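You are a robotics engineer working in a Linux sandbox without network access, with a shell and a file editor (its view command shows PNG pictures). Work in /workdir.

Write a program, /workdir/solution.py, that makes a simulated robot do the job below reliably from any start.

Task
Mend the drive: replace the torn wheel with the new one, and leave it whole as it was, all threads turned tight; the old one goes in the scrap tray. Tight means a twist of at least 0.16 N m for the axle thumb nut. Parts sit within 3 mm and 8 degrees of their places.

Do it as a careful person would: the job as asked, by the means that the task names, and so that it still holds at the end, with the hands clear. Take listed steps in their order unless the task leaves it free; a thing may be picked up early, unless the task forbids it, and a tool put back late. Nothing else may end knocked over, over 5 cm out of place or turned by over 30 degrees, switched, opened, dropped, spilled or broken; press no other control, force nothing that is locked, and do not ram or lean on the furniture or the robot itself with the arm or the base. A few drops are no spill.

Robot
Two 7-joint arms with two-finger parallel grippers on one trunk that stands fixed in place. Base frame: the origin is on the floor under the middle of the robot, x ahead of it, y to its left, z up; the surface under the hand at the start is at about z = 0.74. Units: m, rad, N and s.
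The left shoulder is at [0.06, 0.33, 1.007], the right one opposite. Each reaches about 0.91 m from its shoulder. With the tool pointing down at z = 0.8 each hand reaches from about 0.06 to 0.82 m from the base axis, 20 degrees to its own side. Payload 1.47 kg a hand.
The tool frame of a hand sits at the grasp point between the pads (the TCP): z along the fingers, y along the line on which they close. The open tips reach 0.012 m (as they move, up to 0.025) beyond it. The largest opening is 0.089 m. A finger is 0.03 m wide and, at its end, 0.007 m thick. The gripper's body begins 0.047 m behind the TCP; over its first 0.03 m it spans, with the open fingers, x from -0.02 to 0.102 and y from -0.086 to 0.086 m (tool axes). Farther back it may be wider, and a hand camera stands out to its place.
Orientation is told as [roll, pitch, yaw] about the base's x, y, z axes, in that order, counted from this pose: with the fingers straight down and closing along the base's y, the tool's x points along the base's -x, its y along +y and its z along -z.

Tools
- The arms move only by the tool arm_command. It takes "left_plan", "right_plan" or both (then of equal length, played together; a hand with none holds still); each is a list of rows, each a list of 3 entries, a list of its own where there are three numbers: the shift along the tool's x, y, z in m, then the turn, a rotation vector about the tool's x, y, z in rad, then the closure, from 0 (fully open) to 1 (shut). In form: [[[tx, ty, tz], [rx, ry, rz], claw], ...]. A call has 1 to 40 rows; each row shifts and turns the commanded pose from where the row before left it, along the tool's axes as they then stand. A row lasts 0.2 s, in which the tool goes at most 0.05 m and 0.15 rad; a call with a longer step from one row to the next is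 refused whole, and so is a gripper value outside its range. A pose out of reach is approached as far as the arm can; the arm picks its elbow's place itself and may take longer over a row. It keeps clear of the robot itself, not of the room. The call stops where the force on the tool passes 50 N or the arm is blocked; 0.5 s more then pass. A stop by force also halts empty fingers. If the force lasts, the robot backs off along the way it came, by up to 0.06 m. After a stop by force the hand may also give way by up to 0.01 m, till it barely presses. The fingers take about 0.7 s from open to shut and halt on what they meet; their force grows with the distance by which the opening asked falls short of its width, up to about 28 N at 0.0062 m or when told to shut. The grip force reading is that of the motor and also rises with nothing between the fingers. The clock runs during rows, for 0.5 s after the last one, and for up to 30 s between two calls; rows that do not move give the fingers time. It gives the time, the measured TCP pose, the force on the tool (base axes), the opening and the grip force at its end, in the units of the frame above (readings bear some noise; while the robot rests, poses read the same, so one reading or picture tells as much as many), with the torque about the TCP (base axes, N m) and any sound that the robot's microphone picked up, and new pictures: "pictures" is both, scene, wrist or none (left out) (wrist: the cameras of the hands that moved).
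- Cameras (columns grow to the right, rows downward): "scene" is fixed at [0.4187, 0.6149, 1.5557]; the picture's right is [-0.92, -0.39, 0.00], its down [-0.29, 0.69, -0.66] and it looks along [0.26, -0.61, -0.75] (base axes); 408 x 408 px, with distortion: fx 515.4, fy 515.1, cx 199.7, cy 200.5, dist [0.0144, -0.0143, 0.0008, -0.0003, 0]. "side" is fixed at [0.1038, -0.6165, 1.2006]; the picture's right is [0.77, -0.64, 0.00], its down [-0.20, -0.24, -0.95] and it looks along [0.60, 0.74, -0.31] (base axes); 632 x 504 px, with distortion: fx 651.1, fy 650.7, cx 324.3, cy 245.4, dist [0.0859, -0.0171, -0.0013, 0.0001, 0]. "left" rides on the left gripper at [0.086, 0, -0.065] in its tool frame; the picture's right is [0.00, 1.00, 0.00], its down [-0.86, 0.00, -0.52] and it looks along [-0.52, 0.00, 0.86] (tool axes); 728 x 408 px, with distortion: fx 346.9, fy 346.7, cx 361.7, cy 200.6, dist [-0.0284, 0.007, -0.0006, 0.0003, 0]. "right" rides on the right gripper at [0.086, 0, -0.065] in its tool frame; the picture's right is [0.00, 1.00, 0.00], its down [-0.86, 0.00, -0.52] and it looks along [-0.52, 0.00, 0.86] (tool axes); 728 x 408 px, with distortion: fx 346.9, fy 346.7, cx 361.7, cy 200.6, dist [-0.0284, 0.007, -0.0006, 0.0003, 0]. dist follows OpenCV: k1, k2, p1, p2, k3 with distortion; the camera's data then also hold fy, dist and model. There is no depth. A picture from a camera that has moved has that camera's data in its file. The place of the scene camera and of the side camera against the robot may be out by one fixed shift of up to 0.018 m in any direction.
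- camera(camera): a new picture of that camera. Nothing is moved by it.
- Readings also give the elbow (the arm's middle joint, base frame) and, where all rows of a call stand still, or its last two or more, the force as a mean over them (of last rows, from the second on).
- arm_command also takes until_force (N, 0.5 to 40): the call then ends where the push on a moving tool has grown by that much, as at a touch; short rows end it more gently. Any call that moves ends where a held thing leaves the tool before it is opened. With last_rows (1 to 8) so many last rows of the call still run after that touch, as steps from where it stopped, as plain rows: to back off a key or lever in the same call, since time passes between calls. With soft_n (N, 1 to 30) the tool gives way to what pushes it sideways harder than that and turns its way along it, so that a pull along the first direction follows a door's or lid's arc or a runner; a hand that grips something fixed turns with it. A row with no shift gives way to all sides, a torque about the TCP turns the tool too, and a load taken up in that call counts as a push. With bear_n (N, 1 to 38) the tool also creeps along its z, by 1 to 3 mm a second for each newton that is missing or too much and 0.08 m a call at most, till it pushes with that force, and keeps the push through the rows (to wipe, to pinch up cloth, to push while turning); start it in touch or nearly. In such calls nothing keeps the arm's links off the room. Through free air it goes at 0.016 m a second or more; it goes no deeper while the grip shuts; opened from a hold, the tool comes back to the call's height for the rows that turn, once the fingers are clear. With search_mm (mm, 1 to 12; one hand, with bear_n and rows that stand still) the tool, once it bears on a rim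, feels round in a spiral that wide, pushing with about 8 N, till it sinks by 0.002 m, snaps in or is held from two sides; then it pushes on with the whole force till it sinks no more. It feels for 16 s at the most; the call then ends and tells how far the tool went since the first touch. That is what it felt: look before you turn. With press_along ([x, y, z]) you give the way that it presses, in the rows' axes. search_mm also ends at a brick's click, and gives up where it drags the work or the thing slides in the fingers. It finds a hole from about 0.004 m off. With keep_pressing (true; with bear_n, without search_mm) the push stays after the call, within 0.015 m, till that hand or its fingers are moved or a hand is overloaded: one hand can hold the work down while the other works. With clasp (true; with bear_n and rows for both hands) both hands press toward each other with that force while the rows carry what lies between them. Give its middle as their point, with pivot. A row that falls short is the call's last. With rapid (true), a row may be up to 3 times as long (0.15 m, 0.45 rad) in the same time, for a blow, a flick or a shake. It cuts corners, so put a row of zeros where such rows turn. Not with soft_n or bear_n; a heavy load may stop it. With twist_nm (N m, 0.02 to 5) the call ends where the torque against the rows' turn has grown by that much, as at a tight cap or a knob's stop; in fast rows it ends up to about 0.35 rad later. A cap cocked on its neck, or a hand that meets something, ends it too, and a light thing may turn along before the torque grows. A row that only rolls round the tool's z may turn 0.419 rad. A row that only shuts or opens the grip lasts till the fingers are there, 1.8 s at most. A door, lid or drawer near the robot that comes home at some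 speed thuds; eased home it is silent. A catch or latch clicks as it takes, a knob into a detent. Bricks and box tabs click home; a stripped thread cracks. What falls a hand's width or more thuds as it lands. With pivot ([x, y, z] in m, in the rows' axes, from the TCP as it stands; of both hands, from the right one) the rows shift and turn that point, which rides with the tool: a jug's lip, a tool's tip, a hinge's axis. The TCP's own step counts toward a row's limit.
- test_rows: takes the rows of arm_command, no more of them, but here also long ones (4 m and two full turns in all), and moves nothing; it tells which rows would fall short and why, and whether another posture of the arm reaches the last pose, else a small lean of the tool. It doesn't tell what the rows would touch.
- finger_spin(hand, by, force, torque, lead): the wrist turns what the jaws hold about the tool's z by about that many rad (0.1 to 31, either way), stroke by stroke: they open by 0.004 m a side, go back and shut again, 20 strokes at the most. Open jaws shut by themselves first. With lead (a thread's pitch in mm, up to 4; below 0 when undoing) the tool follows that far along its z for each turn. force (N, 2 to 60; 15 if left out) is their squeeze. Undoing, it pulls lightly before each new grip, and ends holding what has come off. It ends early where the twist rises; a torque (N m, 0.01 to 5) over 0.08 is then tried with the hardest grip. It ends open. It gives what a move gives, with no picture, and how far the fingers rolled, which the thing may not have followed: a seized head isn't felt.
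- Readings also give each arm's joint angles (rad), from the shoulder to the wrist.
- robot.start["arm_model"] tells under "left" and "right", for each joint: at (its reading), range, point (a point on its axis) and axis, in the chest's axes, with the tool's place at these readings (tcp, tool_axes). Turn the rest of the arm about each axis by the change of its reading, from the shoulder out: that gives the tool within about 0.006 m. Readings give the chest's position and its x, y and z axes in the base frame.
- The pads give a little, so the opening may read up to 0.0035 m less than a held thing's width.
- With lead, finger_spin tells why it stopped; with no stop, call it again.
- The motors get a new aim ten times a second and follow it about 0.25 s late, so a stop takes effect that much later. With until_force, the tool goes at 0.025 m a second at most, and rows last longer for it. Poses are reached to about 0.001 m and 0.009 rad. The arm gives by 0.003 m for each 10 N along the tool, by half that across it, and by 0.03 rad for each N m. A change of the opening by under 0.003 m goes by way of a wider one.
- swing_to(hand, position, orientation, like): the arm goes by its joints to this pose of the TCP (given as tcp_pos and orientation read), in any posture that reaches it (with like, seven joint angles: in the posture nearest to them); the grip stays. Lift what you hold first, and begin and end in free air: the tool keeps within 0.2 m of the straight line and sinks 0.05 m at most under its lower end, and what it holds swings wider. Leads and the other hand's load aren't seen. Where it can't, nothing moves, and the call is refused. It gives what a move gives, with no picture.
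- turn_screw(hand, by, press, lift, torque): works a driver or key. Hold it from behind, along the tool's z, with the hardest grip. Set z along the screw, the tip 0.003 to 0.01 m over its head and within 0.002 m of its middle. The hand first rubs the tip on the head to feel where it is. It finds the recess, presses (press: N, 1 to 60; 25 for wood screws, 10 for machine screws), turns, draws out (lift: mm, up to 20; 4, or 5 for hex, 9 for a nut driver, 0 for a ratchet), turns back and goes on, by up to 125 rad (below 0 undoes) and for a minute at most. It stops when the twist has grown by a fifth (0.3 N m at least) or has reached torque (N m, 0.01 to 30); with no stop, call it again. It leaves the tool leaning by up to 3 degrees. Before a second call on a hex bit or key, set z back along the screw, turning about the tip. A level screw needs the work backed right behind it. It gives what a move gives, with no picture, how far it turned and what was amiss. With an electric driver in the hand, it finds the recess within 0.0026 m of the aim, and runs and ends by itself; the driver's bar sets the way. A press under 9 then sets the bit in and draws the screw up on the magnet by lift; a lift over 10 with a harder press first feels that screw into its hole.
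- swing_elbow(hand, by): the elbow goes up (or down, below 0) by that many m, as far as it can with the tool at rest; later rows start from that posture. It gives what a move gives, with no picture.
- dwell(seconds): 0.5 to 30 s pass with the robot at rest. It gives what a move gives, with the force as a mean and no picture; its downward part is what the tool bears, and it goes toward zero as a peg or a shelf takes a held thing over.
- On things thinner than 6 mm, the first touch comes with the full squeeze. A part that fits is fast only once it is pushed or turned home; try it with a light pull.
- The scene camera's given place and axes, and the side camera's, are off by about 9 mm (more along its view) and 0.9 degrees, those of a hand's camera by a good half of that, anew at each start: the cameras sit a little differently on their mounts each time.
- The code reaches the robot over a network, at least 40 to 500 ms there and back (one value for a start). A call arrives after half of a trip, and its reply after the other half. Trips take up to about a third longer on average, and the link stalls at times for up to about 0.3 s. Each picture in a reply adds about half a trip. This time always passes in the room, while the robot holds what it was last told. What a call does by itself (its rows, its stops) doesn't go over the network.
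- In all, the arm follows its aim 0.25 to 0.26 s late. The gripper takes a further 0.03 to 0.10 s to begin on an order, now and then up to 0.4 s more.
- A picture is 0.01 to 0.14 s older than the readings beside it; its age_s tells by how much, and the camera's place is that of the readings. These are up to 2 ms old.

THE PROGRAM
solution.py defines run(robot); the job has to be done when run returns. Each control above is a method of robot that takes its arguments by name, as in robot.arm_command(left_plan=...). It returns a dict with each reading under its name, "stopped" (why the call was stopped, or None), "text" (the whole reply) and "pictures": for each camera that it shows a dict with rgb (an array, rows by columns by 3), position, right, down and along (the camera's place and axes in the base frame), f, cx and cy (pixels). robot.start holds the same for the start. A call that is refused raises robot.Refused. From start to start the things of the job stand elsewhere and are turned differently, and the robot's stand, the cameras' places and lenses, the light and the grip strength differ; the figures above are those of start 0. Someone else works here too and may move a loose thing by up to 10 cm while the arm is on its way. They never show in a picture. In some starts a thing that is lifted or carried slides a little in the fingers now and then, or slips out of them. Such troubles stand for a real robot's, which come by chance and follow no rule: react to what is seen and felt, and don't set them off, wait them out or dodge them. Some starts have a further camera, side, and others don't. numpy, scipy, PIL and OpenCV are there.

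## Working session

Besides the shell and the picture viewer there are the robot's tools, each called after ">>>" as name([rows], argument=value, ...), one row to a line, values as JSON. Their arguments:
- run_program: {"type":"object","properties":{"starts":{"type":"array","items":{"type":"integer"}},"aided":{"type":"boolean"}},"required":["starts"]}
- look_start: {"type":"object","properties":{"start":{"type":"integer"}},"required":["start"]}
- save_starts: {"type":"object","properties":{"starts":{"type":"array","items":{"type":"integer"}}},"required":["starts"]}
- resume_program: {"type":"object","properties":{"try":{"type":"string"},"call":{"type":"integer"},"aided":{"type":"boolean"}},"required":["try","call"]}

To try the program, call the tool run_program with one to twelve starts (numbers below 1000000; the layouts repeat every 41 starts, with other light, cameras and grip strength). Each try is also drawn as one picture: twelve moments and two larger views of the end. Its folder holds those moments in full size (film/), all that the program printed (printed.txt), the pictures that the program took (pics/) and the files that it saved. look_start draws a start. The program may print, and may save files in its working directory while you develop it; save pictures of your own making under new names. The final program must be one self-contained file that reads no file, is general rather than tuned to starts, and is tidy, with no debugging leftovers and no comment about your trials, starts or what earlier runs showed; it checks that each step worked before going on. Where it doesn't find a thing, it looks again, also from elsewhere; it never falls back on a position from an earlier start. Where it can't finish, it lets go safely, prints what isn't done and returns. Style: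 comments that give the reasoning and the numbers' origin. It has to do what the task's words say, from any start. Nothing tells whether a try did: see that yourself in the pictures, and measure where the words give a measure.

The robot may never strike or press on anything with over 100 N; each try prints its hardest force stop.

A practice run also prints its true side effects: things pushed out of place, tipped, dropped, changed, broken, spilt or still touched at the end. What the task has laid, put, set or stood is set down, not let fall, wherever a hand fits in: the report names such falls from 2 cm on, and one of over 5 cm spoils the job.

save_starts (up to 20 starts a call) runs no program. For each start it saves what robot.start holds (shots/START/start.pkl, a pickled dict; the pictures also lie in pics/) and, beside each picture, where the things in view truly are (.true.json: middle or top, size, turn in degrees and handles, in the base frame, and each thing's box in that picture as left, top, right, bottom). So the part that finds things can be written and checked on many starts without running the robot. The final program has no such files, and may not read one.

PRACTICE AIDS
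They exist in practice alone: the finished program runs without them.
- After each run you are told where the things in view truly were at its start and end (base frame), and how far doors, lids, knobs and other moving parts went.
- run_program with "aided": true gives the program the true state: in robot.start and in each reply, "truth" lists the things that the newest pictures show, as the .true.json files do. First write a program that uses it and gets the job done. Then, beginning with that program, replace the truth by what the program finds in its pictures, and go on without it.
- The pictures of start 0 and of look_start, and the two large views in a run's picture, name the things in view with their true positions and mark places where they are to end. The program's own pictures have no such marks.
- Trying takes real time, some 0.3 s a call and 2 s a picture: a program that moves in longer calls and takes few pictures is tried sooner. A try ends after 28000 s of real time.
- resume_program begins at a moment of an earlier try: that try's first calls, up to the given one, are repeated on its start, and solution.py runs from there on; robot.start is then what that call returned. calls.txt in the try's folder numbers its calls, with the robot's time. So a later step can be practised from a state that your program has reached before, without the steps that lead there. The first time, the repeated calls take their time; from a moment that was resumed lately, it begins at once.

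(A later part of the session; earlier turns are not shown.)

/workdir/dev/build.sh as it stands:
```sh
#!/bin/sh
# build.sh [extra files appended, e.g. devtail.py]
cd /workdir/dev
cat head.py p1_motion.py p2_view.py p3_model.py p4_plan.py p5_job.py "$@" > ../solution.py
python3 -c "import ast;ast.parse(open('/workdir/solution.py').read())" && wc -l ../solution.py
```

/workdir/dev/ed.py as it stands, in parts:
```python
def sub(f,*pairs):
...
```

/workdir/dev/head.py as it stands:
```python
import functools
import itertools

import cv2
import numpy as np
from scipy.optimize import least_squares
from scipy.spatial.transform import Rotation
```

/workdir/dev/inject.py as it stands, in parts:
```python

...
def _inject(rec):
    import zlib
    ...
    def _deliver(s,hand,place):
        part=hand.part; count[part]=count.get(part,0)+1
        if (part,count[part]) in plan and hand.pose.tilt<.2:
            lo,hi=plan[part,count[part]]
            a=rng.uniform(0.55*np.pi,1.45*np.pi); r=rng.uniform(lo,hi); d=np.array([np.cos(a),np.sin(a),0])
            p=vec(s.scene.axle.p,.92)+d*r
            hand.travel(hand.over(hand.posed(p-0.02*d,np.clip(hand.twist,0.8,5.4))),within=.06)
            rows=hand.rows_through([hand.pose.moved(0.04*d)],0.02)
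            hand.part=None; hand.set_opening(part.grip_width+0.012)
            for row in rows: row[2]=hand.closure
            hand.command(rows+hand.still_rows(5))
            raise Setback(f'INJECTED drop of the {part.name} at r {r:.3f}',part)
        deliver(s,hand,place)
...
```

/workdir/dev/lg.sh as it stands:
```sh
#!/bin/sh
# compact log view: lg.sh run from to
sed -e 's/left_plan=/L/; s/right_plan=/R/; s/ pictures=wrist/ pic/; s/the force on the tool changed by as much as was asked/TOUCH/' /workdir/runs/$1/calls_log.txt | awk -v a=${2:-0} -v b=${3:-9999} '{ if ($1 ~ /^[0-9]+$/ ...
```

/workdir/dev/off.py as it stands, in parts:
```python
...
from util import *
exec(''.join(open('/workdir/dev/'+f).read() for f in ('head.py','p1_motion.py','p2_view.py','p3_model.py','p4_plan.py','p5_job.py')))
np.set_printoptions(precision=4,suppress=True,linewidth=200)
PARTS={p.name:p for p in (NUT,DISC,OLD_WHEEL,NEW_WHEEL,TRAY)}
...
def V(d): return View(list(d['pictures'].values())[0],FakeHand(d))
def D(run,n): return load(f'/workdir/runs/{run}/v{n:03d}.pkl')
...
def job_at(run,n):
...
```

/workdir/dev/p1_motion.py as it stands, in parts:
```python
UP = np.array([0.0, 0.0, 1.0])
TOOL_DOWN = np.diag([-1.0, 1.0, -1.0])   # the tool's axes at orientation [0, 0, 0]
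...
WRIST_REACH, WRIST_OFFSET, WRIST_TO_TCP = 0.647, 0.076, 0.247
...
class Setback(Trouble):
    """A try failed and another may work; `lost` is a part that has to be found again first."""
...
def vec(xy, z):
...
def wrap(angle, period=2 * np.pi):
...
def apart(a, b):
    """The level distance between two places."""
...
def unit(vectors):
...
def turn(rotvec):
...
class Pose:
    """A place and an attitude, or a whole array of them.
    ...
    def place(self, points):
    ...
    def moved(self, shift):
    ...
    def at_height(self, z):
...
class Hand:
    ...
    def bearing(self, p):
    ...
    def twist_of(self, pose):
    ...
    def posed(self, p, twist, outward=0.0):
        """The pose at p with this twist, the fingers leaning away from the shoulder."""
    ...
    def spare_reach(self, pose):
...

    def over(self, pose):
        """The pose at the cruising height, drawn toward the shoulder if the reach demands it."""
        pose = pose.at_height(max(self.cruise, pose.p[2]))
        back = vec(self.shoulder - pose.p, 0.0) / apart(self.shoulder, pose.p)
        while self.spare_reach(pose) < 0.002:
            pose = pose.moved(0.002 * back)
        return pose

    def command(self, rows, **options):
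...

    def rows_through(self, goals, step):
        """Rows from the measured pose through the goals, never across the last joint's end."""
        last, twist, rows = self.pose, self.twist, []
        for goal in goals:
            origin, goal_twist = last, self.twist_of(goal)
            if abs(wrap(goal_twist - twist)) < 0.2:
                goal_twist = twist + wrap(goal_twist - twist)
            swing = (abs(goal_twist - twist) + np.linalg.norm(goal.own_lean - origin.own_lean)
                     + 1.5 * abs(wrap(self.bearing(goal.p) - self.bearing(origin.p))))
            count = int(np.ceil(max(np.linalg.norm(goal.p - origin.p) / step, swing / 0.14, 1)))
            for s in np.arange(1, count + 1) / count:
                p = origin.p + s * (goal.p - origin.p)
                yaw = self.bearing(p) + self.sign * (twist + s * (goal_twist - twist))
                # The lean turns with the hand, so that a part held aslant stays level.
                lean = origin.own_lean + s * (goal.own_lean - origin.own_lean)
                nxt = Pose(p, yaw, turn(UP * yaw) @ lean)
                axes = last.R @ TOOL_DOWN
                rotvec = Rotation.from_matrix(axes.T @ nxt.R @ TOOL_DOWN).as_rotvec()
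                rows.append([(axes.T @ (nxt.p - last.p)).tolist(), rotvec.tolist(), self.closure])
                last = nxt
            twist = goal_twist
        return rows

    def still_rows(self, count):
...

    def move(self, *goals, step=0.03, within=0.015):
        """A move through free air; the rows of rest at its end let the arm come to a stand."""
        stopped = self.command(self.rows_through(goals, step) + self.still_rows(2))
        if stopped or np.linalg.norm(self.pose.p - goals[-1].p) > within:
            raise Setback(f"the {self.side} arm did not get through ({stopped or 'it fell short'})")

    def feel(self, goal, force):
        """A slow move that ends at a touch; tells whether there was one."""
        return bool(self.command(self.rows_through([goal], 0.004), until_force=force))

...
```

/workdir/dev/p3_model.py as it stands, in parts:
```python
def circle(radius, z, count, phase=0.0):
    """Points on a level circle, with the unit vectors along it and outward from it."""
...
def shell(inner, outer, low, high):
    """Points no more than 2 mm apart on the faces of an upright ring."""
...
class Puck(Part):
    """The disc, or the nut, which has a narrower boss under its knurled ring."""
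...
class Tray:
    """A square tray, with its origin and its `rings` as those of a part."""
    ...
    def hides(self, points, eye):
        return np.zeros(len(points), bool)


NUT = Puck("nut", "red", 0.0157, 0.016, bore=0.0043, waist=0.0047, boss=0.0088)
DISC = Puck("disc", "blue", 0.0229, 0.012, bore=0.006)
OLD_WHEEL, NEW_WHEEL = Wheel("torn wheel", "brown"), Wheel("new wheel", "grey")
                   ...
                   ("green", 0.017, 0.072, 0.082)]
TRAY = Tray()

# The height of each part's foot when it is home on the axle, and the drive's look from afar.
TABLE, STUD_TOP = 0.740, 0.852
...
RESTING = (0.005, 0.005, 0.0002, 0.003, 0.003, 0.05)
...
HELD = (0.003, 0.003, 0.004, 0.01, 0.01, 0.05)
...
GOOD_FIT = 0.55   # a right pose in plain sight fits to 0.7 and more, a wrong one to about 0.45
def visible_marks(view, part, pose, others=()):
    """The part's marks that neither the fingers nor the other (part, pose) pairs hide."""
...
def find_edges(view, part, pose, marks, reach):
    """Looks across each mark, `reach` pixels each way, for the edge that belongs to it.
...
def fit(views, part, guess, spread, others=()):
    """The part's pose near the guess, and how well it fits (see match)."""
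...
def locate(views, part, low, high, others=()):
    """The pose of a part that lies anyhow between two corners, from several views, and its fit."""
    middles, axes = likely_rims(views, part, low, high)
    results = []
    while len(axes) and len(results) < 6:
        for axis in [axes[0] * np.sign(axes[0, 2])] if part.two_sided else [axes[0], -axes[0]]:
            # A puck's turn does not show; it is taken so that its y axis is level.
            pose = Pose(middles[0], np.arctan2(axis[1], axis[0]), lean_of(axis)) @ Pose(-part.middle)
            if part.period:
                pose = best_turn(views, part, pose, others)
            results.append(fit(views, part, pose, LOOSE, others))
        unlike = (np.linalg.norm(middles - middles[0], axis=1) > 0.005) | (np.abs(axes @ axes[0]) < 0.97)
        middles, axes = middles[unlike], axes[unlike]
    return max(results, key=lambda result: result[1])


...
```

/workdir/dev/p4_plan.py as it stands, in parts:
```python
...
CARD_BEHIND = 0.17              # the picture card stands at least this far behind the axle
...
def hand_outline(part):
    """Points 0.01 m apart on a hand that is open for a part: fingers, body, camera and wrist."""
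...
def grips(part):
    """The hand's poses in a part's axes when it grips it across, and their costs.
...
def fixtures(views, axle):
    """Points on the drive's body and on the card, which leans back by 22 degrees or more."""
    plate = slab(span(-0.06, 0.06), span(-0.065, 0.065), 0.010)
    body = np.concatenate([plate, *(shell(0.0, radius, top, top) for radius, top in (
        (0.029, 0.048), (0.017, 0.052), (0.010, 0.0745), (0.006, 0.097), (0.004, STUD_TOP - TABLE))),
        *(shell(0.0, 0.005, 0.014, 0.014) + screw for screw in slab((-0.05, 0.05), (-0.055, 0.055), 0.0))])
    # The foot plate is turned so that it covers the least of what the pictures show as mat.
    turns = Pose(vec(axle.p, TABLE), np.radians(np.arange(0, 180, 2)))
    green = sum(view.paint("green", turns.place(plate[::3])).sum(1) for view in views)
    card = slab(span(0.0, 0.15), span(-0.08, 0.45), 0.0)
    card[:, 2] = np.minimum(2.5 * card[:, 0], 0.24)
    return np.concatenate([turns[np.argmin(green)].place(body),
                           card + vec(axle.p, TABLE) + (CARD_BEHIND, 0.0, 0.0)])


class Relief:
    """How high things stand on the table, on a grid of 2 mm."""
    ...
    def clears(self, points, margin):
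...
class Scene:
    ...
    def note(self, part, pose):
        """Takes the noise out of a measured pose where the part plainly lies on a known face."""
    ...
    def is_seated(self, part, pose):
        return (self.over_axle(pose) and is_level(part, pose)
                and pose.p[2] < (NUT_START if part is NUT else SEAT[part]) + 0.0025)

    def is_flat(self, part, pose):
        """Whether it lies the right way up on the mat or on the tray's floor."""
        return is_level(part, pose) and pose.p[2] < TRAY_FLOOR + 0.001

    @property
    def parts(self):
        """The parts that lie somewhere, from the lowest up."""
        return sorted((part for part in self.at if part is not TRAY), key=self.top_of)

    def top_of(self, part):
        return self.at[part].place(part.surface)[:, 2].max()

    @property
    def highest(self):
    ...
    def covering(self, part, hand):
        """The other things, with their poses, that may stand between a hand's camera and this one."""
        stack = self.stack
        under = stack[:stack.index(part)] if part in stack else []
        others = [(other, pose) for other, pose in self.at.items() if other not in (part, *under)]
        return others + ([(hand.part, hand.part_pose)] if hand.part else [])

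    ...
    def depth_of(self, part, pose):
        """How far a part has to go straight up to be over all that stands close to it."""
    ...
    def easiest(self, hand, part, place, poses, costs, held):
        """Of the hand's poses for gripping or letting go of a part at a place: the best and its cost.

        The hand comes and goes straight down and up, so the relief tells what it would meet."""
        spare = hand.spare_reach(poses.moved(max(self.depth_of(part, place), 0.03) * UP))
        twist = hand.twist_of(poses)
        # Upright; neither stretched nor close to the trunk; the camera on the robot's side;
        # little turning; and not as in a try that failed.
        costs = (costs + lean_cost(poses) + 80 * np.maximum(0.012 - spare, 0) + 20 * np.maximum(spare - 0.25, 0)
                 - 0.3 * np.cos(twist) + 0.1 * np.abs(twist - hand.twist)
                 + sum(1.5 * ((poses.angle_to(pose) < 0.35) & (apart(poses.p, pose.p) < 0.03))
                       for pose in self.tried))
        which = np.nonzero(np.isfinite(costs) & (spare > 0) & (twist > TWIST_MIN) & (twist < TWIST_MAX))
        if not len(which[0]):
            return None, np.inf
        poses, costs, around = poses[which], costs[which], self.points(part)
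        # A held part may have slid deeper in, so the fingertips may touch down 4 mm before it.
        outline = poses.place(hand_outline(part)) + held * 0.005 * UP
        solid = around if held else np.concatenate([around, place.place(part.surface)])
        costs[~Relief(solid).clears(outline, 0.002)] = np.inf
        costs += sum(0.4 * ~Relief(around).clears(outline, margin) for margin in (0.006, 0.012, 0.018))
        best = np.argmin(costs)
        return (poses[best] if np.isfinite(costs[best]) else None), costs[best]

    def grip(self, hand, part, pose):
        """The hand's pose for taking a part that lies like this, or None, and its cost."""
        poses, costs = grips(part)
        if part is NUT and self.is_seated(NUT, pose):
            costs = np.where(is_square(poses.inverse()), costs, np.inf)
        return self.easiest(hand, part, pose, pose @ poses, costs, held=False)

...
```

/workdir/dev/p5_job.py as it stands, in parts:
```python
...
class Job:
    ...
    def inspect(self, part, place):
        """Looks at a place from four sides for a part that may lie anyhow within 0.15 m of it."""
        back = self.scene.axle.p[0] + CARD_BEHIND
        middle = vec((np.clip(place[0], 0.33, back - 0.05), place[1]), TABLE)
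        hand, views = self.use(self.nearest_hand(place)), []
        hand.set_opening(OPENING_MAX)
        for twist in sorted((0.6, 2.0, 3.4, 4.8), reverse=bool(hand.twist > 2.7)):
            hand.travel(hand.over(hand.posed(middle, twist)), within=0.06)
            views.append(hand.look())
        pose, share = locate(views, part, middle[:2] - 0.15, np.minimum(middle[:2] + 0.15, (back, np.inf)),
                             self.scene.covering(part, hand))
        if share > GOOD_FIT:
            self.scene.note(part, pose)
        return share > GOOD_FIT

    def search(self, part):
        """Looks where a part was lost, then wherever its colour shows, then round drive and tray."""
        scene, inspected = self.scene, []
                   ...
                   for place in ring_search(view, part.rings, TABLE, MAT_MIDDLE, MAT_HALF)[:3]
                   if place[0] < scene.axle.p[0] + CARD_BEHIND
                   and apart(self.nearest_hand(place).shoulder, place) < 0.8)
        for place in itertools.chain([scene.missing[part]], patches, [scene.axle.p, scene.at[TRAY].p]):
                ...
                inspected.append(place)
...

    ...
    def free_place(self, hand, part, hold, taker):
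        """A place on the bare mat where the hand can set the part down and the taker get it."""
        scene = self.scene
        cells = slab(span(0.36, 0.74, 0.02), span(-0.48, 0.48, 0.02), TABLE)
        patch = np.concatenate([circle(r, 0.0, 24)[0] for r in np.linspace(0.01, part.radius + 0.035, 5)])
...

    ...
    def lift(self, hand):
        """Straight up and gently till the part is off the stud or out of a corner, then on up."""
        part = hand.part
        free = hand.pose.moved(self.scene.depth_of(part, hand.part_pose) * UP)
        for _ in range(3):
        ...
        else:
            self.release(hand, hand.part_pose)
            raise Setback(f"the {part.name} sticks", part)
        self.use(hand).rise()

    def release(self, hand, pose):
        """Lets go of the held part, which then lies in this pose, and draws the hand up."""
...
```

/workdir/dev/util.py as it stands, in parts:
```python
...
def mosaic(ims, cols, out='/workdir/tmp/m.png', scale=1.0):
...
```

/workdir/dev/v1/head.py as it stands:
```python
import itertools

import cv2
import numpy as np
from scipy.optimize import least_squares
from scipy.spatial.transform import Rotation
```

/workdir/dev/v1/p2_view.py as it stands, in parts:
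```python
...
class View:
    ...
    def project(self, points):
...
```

```bash
cd /workdir/runs; grep -E "^20 " 019_start52/calls_log.txt; sed -n 20,23p 019_start52/calls.txt | cut -c1-400; cd ../dev; ./lg.sh 019_start52 33 42 200
```

```text
20 45.9 measure_drive/calibration_views/move  left_plan=18 [0.6869, -0.1151, 0.9297] [-0.103, 0.236, 2.079] F [0.8, -0.2, -0.8] Tz 0.0 w 0.0889 j237 1.134 0.049 -0.426  | 
20 45.9 s arm_command
21 52.5 s arm_command
22 56.8 s arm_command
23 57.6 s arm_command
33 81.3 measure_drive/calibration_views/move  L24 [0.6859, -0.1124, 0.927] [-0.199, -0.292, 0.019] F [0.4, 0.1, 0.6] Tz 0.03 w 0.0889 j237 0.901 0.279 -2.421  | 
34 82.1 measure_drive/calibration_views/look  L1 pic [0.6859, -0.1122, 0.9271] [-0.199, -0.292, 0.019] F [0.8, 0.2, 0.7] Tz 0.03 w 0.0889 j237 0.901 0.279 -2.421  | 
35 84.4 measure_drive/calibration_views/move  L17 [0.6728, -0.1027, 0.916] [-0.155, -0.099, 0.796] F [0.2, 0.6, 0.5] Tz 0.0 w 0.0889 j237 1.196 0.11 -1.691  | 
36 85.2 measure_drive/calibration_views/look  L1 pic [0.6728, -0.1025, 0.9163] [-0.155, -0.099, 0.794] F [0.1, -0.7, 0.8] Tz 0.01 w 0.0889 j237 1.192 0.11 -1.693  | 
37 86.1 measure_drive/calibration_views/move  L20 [0.6723, -0.1024, 0.9151] [-0.155, -0.092, 0.817] F [0.6, -0.2, 0.0] Tz 0.01 w 0.0889 j237 1.201 0.11 -1.67  | 
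38 86.9 measure_drive/calibration_views/look  L1 pic [0.6723, -0.1024, 0.9151] [-0.155, -0.092, 0.817] F [0.1, -0.5, -0.3] Tz -0.01 w 0.0889 j237 1.201 0.11 -1.67  | 
39 88.8 measure_drive/calibration_views/move  L6 [0.6669, -0.1079, 0.9879] [-0.347, 0.04, 1.075] F [0.7, -0.9, -0.5] Tz 0.02 w 0.0889 j237 0.768 0.016 -1.424  | 
40 89.6 measure_drive/calibration_views/look  L1 pic [0.667, -0.1079, 0.9878] [-0.347, 0.04, 1.075] F [0.0, -0.5, 0.1] Tz 0.0 w 0.0889 j237 0.77 0.016 -1.424  | 
      # axle [ 0.7143 -0.1298  0.838 ] -30.00958845367562 err [-0.7  0.2  0. ] yaw -0.0 tilt 0 truth [0.715, -0.13, 0.809] tilt 0 plate 90
41 93.5 lookouts/travel/move  L13 [0.4587, 0.0385, 0.9991] [-0.002, 0.0, -0.019] F [0.4, -0.5, 0.1] Tz 0.01 w 0.0889 j237 0.063 0.241 -2.52  | 
42 94.2 survey/lookouts/look  L1 pic [0.4589, 0.0384, 0.9991] [-0.002, 0.0, -0.019] F [-0.2, -0.3, 0.9] Tz -0.02 w 0.0889 j237 0.063 0.241 -2.519  | 
      # recognise new wheel False [0.36, 0.34, 0.28, 0.38, 0.17, 0.32, 0.36, 0.34, 0.27, 0.43, 0.2, 0.3] {'centre': [0.748, -0.392, 0.757], 'tilt': 0}
      # recognise scrap tray True [1.0] [0.7101 0.135  0.74  ] err [3.1 5.  0.5] yaw 0.2 tilt 0 truth [0.707, 0.13, 0.752] tilt 0
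```

```bash
cd /workdir/dev; cat > pm.py <<'EOF'
# pm.py part run:n ... -> marks drawn, coloured by support
from off import *
part=PARTS[sys.argv[1]]; ims=[]
for a in sys.argv[2:]:
    run,n=a.split(':'); run=glob.glob(f'/workdir/runs/{run[:3]}_start{run[3:]}')[0].split('/')[-1]; d=D(run,int(n)); v=V(d)
    at={PARTS[k]:Pose(p,R=R) for k,(p,R) in d['at2'].items()}
    pose=at.get(part) or v.hand.part_pose
    others=[(k,q) for k,q in at.items() if k is not part]
    pose,share=fit([v],part,pose,RESTING if part in at else HELD,others)
    m=visible_marks(v,part,pose,others); px,nr,cl=find_edges(v,part,pose,m,2.5); pr=v.project(pose.place(m.points))
    c=np.clip(v.project(pose.place(part.middle if part is not TRAY else np.zeros(3))),[90,90],v.size-90).astype(int)
    K=3; im=cv2.resize(np.clip(v.rgb,0,255).astype(np.uint8)[c[1]-90:c[1]+90,c[0]-90:c[0]+90],None,fx=K,fy=K,interpolation=cv2.INTER_CUBIC)
    for q,e,n_,k in zip(pr,px,nr,cl):
        ok=abs((q-e)@n_)<1.2; u=((q-c+90+.5)*K).astype(int)
        cv2.circle(im,tuple(int(x) for x in u),2,(int(255*(1-k)),int(255*k),0) if ok else (255,0,255),-1)
    cv2.putText(im,f'{a} {share:.2f}',(5,15),0,.5,(255,255,0),1); ims.append(im)
mosaic(ims,3)
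EOF
python3 pm.py disc 01952:180 01951:135 01959:163
```

```text
(no output)
```

View /workdir/tmp/m.png

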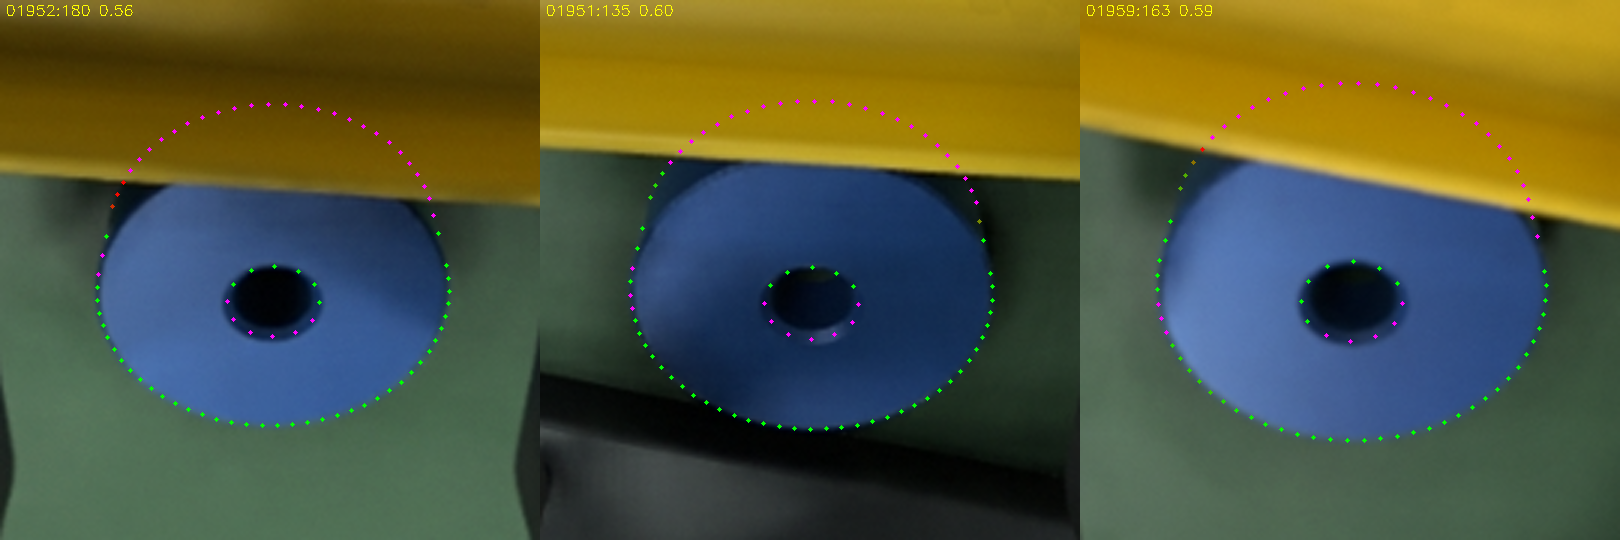

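```bash
cd /workdir/dev; cat > /tmp/e.py <<'EOF'
import sys; sys.path.insert(0,'/workdir/dev')
from ed import sub
sub('p1_motion.py',
('''    def over(self, pose):
        """The pose at the cruising height, drawn toward the shoulder if the reach demands it."""
        pose = pose.at_height(max(self.cruise, pose.p[2]))
        back = vec(self.shoulder - pose.p, 0.0) / apart(self.shoulder, pose.p)
        while self.spare_reach(pose) < 0.002:
            pose = pose.moved(0.002 * back)
        return pose
''','''    def drawn_in(self, pose, spare):
        """The pose, drawn toward the shoulder till the arm has that much reach to spare."""
        back = unit(vec(self.shoulder - pose.p, 0.0))
        while self.spare_reach(pose) < spare:
            pose = pose.moved(0.002 * back)
        return pose

    def over(self, pose):
        return self.drawn_in(pose.at_height(max(self.cruise, pose.p[2])), 0.002)
'''),
('''    def rows_through(self, goals, step):
        """Rows from the measured pose through the goals, never across the last joint's end."""
        last, twist, rows = self.pose, self.twist, []
        for goal in goals:
            origin, goal_twist = last, self.twist_of(goal)
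            if abs(wrap(goal_twist - twist)) < 0.2:
                goal_twist = twist + wrap(goal_twist - twist)
            swing = (abs(goal_twist - twist) + np.linalg.norm(goal.own_lean - origin.own_lean)
                     + 1.5 * abs(wrap(self.bearing(goal.p) - self.bearing(origin.p))))
            count = int(np.ceil(max(np.linalg.norm(goal.p - origin.p) / step, swing / 0.14, 1)))
            for s in np.arange(1, count + 1) / count:
                p = origin.p + s * (goal.p - origin.p)
                yaw = self.bearing(p) + self.sign * (twist + s * (goal_twist - twist))
                # The lean turns with the hand, so that a part held aslant stays level.
                lean = origin.own_lean + s * (goal.own_lean - origin.own_lean)
                nxt = Pose(p, yaw, turn(UP * yaw) @ lean)
                axes = last.R @ TOOL_DOWN
                rotvec = Rotation.from_matrix(axes.T @ nxt.R @ TOOL_DOWN).as_rotvec()
                rows.append([(axes.T @ (nxt.p - last.p)).tolist(), rotvec.tolist(), self.closure])
                last = nxt
            twist = goal_twist
        return rows
''','''    def rows_to(self, goal, step):
        """Rows from the measured pose to the goal, within reach and never across the last joint's end."""
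        origin, twist = self.pose, self.twist
        roll = self.twist_of(goal) - twist
        if abs(wrap(roll)) < 0.2:
            roll = wrap(roll)
        swing = (abs(roll) + np.linalg.norm(goal.own_lean - origin.own_lean)
                 + 1.5 * abs(wrap(self.bearing(goal.p) - self.bearing(origin.p))))
        # A leaning hand that turns swings its wrist round, and may have to give way by as much.
        length = np.linalg.norm(goal.p - origin.p) + WRIST_TO_TCP * max(origin.tilt, goal.tilt) * swing
        count = int(np.ceil(max(length / step, swing / 0.14, 1)))
        spare = min(0.002, self.spare_reach(origin), self.spare_reach(goal)) - 0.001
        last, rows = origin, []
        for s in np.arange(1, count + 1) / count:
            p = origin.p + s * (goal.p - origin.p)
            yaw = self.bearing(p) + self.sign * (twist + s * roll)
            # The lean turns with the hand, so that a part held aslant stays level.
            lean = origin.own_lean + s * (goal.own_lean - origin.own_lean)
            ahead = self.drawn_in(Pose(p, yaw, turn(UP * yaw) @ lean), spare)
            axes = last.R @ TOOL_DOWN
            rotvec = Rotation.from_matrix(axes.T @ ahead.R @ TOOL_DOWN).as_rotvec()
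            rows.append([(axes.T @ (ahead.p - last.p)).tolist(), rotvec.tolist(), self.closure])
            last = ahead
        return rows
'''),
('def move(self, *goals, step','def move(self, goal, step'),
('self.rows_through(goals, step)','self.rows_to(goal, step)'),
('goals[-1].p','goal.p'),
('self.rows_through([goal], 0.004)','self.rows_to(goal, 0.004)'))
sub('inject.py',('hand.rows_through([hand.pose.moved(0.04*d)],0.02)','hand.rows_to(hand.pose.moved(0.04*d),0.02)'))
sub('p3_model.py',
('''        return np.zeros(len(points), bool)
''','''        """A sight line passes the wall if it is on its other side once it is as high as the brim."""
        ray = eye - points
        at_brim = points + ray * (self.height - points[:, 2:]) / ray[:, 2:]
        near, far = np.sort([np.abs(p[:, :2]).max(1) for p in (points, at_brim)], axis=0)
        return (points[:, 2] < self.height) & (near < 0.086) & (far > 0.080)
'''),
('''TRAY = Tray()
''','''TRAY = Tray()
HOUSING = Puck("housing", "grey", 0.029, 0.048, bore=0.017)   # it stands round the axle's foot
'''),
('''    """The pose of a part that lies anyhow between two corners, from several views, and its fit."""''',
 '''    """Poses in which a part may lie anyhow between two corners, and their fits, the best first."""'''),
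('''    return max(results, key=lambda result: result[1])
''','''    return sorted(results, key=lambda result: -result[1])
'''))
sub('p4_plan.py',
('''    body = np.concatenate([plate, *(shell(0.0, radius, top, top) for radius, top in (
        (0.029, 0.048), (0.017, 0.052),''','''    body = np.concatenate([plate, HOUSING.surface, *(shell(0.0, radius, top, top) for radius, top in (
        (0.017, 0.052),'''),
('''    @property
    def parts(self):''','''    def is_supported(self, part, pose):
        """Whether it rests on something; the wheels that are drawn on the card do not."""
        points, around = pose.place(part.surface), self.points(part)
        floor = Relief(around[around[:, 0] < self.back]).near(points, 0.004)
        return (points[:, 2] - floor).min() < 0.004

    def is_overhung(self, part, pose):
        """Whether a wheel reaches over it, so that it cannot be lifted straight up."""
        relief = Relief(pose.place(part.surface))
        for wheel in self.at.keys() & {OLD_WHEEL, NEW_WHEEL} - {part}:
            points = self.at[wheel].place(wheel.surface)
            under = relief.near(points, 0.0)
            if np.any((under > TABLE) & (points[:, 2] > under + 0.01)):
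                return True
        return False

    @property
    def back(self):
        return self.axle.p[0] + CARD_BEHIND

    @property
    def parts(self):'''),
('''        return others + ([(hand.part, hand.part_pose)] if hand.part else [])''',
 '''        others.append((HOUSING, self.axle.at_height(TABLE)))
        return others + ([(hand.part, hand.part_pose)] if hand.part else [])'''),
('''        poses, costs = grips(part)
        if part is NUT''','''        if self.is_overhung(part, pose):
            return None, np.inf
        poses, costs = grips(part)
        if part is NUT'''))
sub('p5_job.py',
('''        back = self.scene.axle.p[0] + CARD_BEHIND
        middle = vec((np.clip(place[0], 0.33, back - 0.05), place[1]), TABLE)''',
'''        scene = self.scene
        middle = vec((np.clip(place[0], 0.33, scene.back - 0.05), place[1]), TABLE)'''),
('''        pose, share = locate(views, part, middle[:2] - 0.15, np.minimum(middle[:2] + 0.15, (back, np.inf)),
                             self.scene.covering(part, hand))
        if share > GOOD_FIT:
            self.scene.note(part, pose)
        return share > GOOD_FIT
''','''        low, high = middle[:2] - 0.15, np.minimum(middle[:2] + 0.15, (scene.back, np.inf))
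        for pose, share in locate(views, part, low, high, scene.covering(part, hand)):
            if share > GOOD_FIT and scene.is_supported(part, pose):
                scene.note(part, pose)
                return True
        return False
'''),
('''                   if place[0] < scene.axle.p[0] + CARD_BEHIND
                   and apart(''','''                   if place[0] < scene.back and apart('''),
('''        part = hand.part
        free = hand.pose.moved(self.scene.depth_of(part, hand.part_pose) * UP)''',
'''        part, start = hand.part, hand.pose
        free = start.moved(self.scene.depth_of(part, hand.part_pose) * UP)'''),
('''        else:
            self.release(hand, hand.part_pose)
            raise Setback(f"the {part.name} sticks"''','''        else:
            hand.feel(start, 10)
            self.release(hand, hand.part_pose)
            raise Setback(f"the {part.name} sticks"'''))
EOF
python3 /tmp/e.py; cat > t24.py <<'EOF'
# offline: the disc lying on the wheel
from off import *
rng=np.random.default_rng(0)
for run,n in (('019_start49',76),('019_start55',76),('019_start57',75),('019_start58',78),('019_start50',77)):
    n=min(int(f[-7:-4]) for f in glob.glob(f'/workdir/runs/{run}/v*.pkl') if int(f[-7:-4])>=n)
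    j=job_at(run,n); s=j.scene; base=s.at[DISC]; out=[]
    print(run,n,base.place(DISC.middle),'r %.3f'%apart(base.place(DISC.middle),s.axle.p),'tilt %.0f'%np.degrees(base.tilt),'overhung',s.is_overhung(DISC,base),'supported',s.is_supported(DISC,base))
    for k in range(12):
        A=Pose(s.axle.p,k*np.pi/6)@Pose(-s.axle.p); pose=(A@base).moved(rng.normal(size=3)*.0007); s.at[DISC]=pose
        out.append(min(s.grip(h,DISC,pose)[1] for h in j.hands))
    print(np.round(out,1),flush=True)
EOF
python3 t24.py
```

```text
019_start49 76 [ 0.5398 -0.0907  0.8273] r 0.028 tilt 26 overhung False supported True
[14.1 14.3  inf 15.  24.   inf  inf 14.3  inf 15.  14.8 14.1]
019_start55 76 [0.6252 0.068  0.8295] r 0.040 tilt 22 overhung False supported True
[7.  5.8 7.2 5.8 7.4 5.5 7.7 7.  5.6 7.4 7.4 7.7]
019_start57 75 [0.5846 0.0467 0.829 ] r 0.039 tilt 28 overhung False supported True
[ 6.9  8.4  8.4  9.4  8.4  6.7  8.1  8.3 12.4  8.2  8.   8. ]
019_start58 78 [0.5263 0.0217 0.8287] r 0.039 tilt 34 overhung False supported True
[13.6 13.5  9.3  9.7 13.5 14.7 13.7 13.5 12.  11.  11.3 13.6]
019_start50 77 [0.5383 0.0187 0.7521] r 0.077 tilt 16 overhung True supported True
[inf inf inf inf inf inf inf inf inf inf inf inf]
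```

```bash
cd /workdir/dev; cat > /tmp/e.py <<'EOF'
import sys; sys.path.insert(0,'/workdir/dev')
from ed import sub
sub('p4_plan.py',
('''        # A held part may have slid deeper in, so the fingertips may touch down 4 mm before it.
        outline = poses.place(hand_outline(part)) + held * 0.005 * UP
        solid = around if held else np.concatenate([around, place.place(part.surface)])
        costs[~Relief(solid).clears(outline, 0.002)] = np.inf
        costs += sum(''','''        # A held part may have slid deeper in, so the fingertips may touch down 4 mm before it.
        # On their way to a part they may touch down 1 mm early, but only as a last resort.
        outline = poses.place(hand_outline(part)) + held * 0.005 * UP
        solid = Relief(around if held else np.concatenate([around, place.place(part.surface)]))
        costs[~solid.clears(outline + (not held) * 0.002 * UP, 0.002)] = np.inf
        costs += 8 * ~solid.clears(outline, 0.002)
        costs += sum('''))
sub('inject.py',
('''            lo,hi=plan[part,count[part]]''','''            lo,hi,lean=(*plan[part,count[part]],0)[:3]'''),
('''            rows=hand.rows_to''','''            if lean:
                q=hand.posed(hand.pose.p+0.02*UP,np.pi+rng.uniform(-.5,.5),lean); hand.move(hand.over(q),within=.06)
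            rows=hand.rows_to'''))
EOF
python3 /tmp/e.py; python3 t24.py; cat > plan3.py <<'EOF'
_SALT=3
def _PLAN(rng): return {(NUT,1+int(rng.integers(2))):(0.03,0.16,1.05),(DISC,2):(0.005,0.08)}
EOF
./build.sh devtail.py inject.py plan3.py; timeout 500 python3 t13.py
```

```text
019_start49 76 [ 0.5398 -0.0907  0.8273] r 0.028 tilt 26 overhung False supported True
[14.1 14.3 17.8 15.  21.1 17.4 18.1 14.3 17.8 15.  14.8 14.1]
019_start55 76 [0.6252 0.068  0.8295] r 0.040 tilt 22 overhung False supported True
[7.  5.8 7.2 5.8 7.4 5.5 7.7 7.  5.6 7.4 7.4 7.7]
019_start57 75 [0.5846 0.0467 0.829 ] r 0.039 tilt 28 overhung False supported True
[ 6.9  8.4  8.4  9.4  8.4  6.7  8.1  8.3 12.4  8.2  8.   8. ]
019_start58 78 [0.5263 0.0217 0.8287] r 0.039 tilt 34 overhung False supported True
[13.6 13.5  9.3  9.7 13.5 14.7 13.7 13.5 12.  11.  11.3 13.6]
019_start50 77 [0.5383 0.0187 0.7521] r 0.077 tilt 16 overhung True supported True
[inf inf inf inf inf inf inf inf inf inf inf inf]
1778 ../solution.py
0 l: nut/l-0.2>m dis/l-0.2>m tor/l0.2>T new/r0.0>A dis/l-0.2>A nut/l0.1>A 8s
1 r: nut/r0.1>m dis/r-0.1>m tor/r0.5>T new/r-0.2>A dis/r-0.2>A nut/r0.3>A 8s
2 l: nut/l0.1>m dis/l-0.1>m tor/l0.5>T new/l-0.1>A dis/l-0.1>A nut/l-0.2>A 8s
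3 l: nut/l-0.3>m dis/l-0.3>m tor/l0.1>T new/l0.4>A dis/l-0.2>A nut/l-0.2>A 8s
4 r: nut/r0.1>m dis/r-0.1>m tor/r0.5>T new/r-0.1>A dis/r0.3>A nut/r-0.2>A 7s
5 r: nut/r-0.2>m dis/r-0.2>m tor/l0.2>T new/l-0.2>A dis/r0.3>A nut/r-0.1>A 8s
6 r: nut/r0.1>m dis/r-0.1>m tor/r0.5>T new/r0.3>A dis/r0.4>A nut/r0.3>A 8s
7 r: nut/r-0.3>m dis/r-0.3>m tor/r0.1>T new/r-0.2>A dis/r-0.2>A nut/r-0.2>A 9s
8 r: nut/r0.1>m dis/r-0.1>m tor/l0.2>T new/r-0.2>A dis/r0.4>A nut/r-0.2>A 8s
9 l: nut/l-0.2>m dis/l-0.2>m tor/l0.2>T new/l5.6(lean10)>m new/l-0.2>A dis/l-0.2>A nut/l0.5>A 8s
10 r: nut/r0.0>m dis/r-0.1>m tor/r0.4>T new/r-0.2>A dis/r0.3>A nut/r-0.1>A 7s
11 r: nut/r-0.1>m dis/r-0.1>m tor/r0.3>m tor/l-0.2>T new/r-0.2>A dis/r-0.1>A nut/r0.3>A 8s
12 r: nut/r-0.2>m dis/r-0.2>m tor/r0.2>T new/r-0.2>A dis/r0.5>A nut/r0.4>A 7s
13 l: nut/l-0.2>m dis/l-0.2>m tor/l0.2>T new/l-0.1>A dis/l-0.2>A nut/l0.1>A 8s
14 l: nut/l0.1>m dis/l-0.1>m tor/l0.5>T new/r-0.2>m new/l-0.2>A dis/l-0.2>A nut/l-0.2>A 7s
15 l: nut/l-0.2>m dis/l-0.2>m tor/l0.2>T new/r-0.1>A dis/l-0.2>A nut/l0.1>A 7s
16 l: nut/l0.1>m dis/l-0.1>m tor/l0.5>T new/l0.2>A dis/l-0.2>A nut/l-0.2>A 8s
17 l: nut/l-0.2>m dis/l-0.2>m tor/l0.2>T new/l0.4>A dis/l-0.2>A nut/l-0.3>A 7s
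18 l: nut/l-0.3>m dis/l-0.3>m tor/l0.1>T new/l-0.2>A dis/l-0.2>A nut/l0.3>A 8s
19 l: nut/l-0.2>m dis/l-0.2>m tor/l0.2>T new/l-0.1>A dis/l-0.2>A nut/l-0.2>A 9s
20 r: nut/r-0.2>m dis/r-0.2>m tor/l0.2>T new/r-0.1>A dis/r-0.2>A nut/r-0.3>A 7s
21 r: nut/r0.1>m dis/r-0.1>m tor/r0.5>m tor/l-0.2>T new/r-0.1>A dis/r0.2>A nut/r-0.2>A 8s
22 l: nut/l0.1>m dis/l-0.1>m tor/l0.5>T new/l-0.2>A dis/l1.1>A nut/l-0.1>A 8s
23 r: nut/r0.1>m dis/r-0.1>m tor/r0.5>m tor/l-0.2>T new/r-0.1>A dis/r0.3>A nut/r-0.2>A 9s
24 r: nut/r-0.2>m dis/r-0.2>m tor/r0.2>T new/r-0.2>A dis/r-0.2>A nut/r-0.2>A 9s
25 r: nut/r-0.2>m dis/r-0.2>m tor/r0.2>T new/r0.2>A dis/r0.3>A nut/r-0.2>A 8s
26 r: nut/r0.1>m dis/r-0.1>m tor/l0.2>T new/r1.1>A dis/r0.3>A nut/r-0.2>A 6s
27 r: nut/r0.1>m dis/r-0.1>m tor/r0.5>m tor/l-0.1>T new/r6.0(lean10)>m new/r-0.2>A dis/r-0.1>A nut/r0.3>A 8s
28 r: nut/r-0.3>m dis/r-0.3>m tor/l0.2>T new/r-0.0>A dis/r0.5>A nut/r0.3>A 8s
29 r: nut/r-0.2>m dis/r-0.2>m tor/l0.2>T new/l-0.2>A dis/r0.3>A nut/r-0.2>A 7s
```

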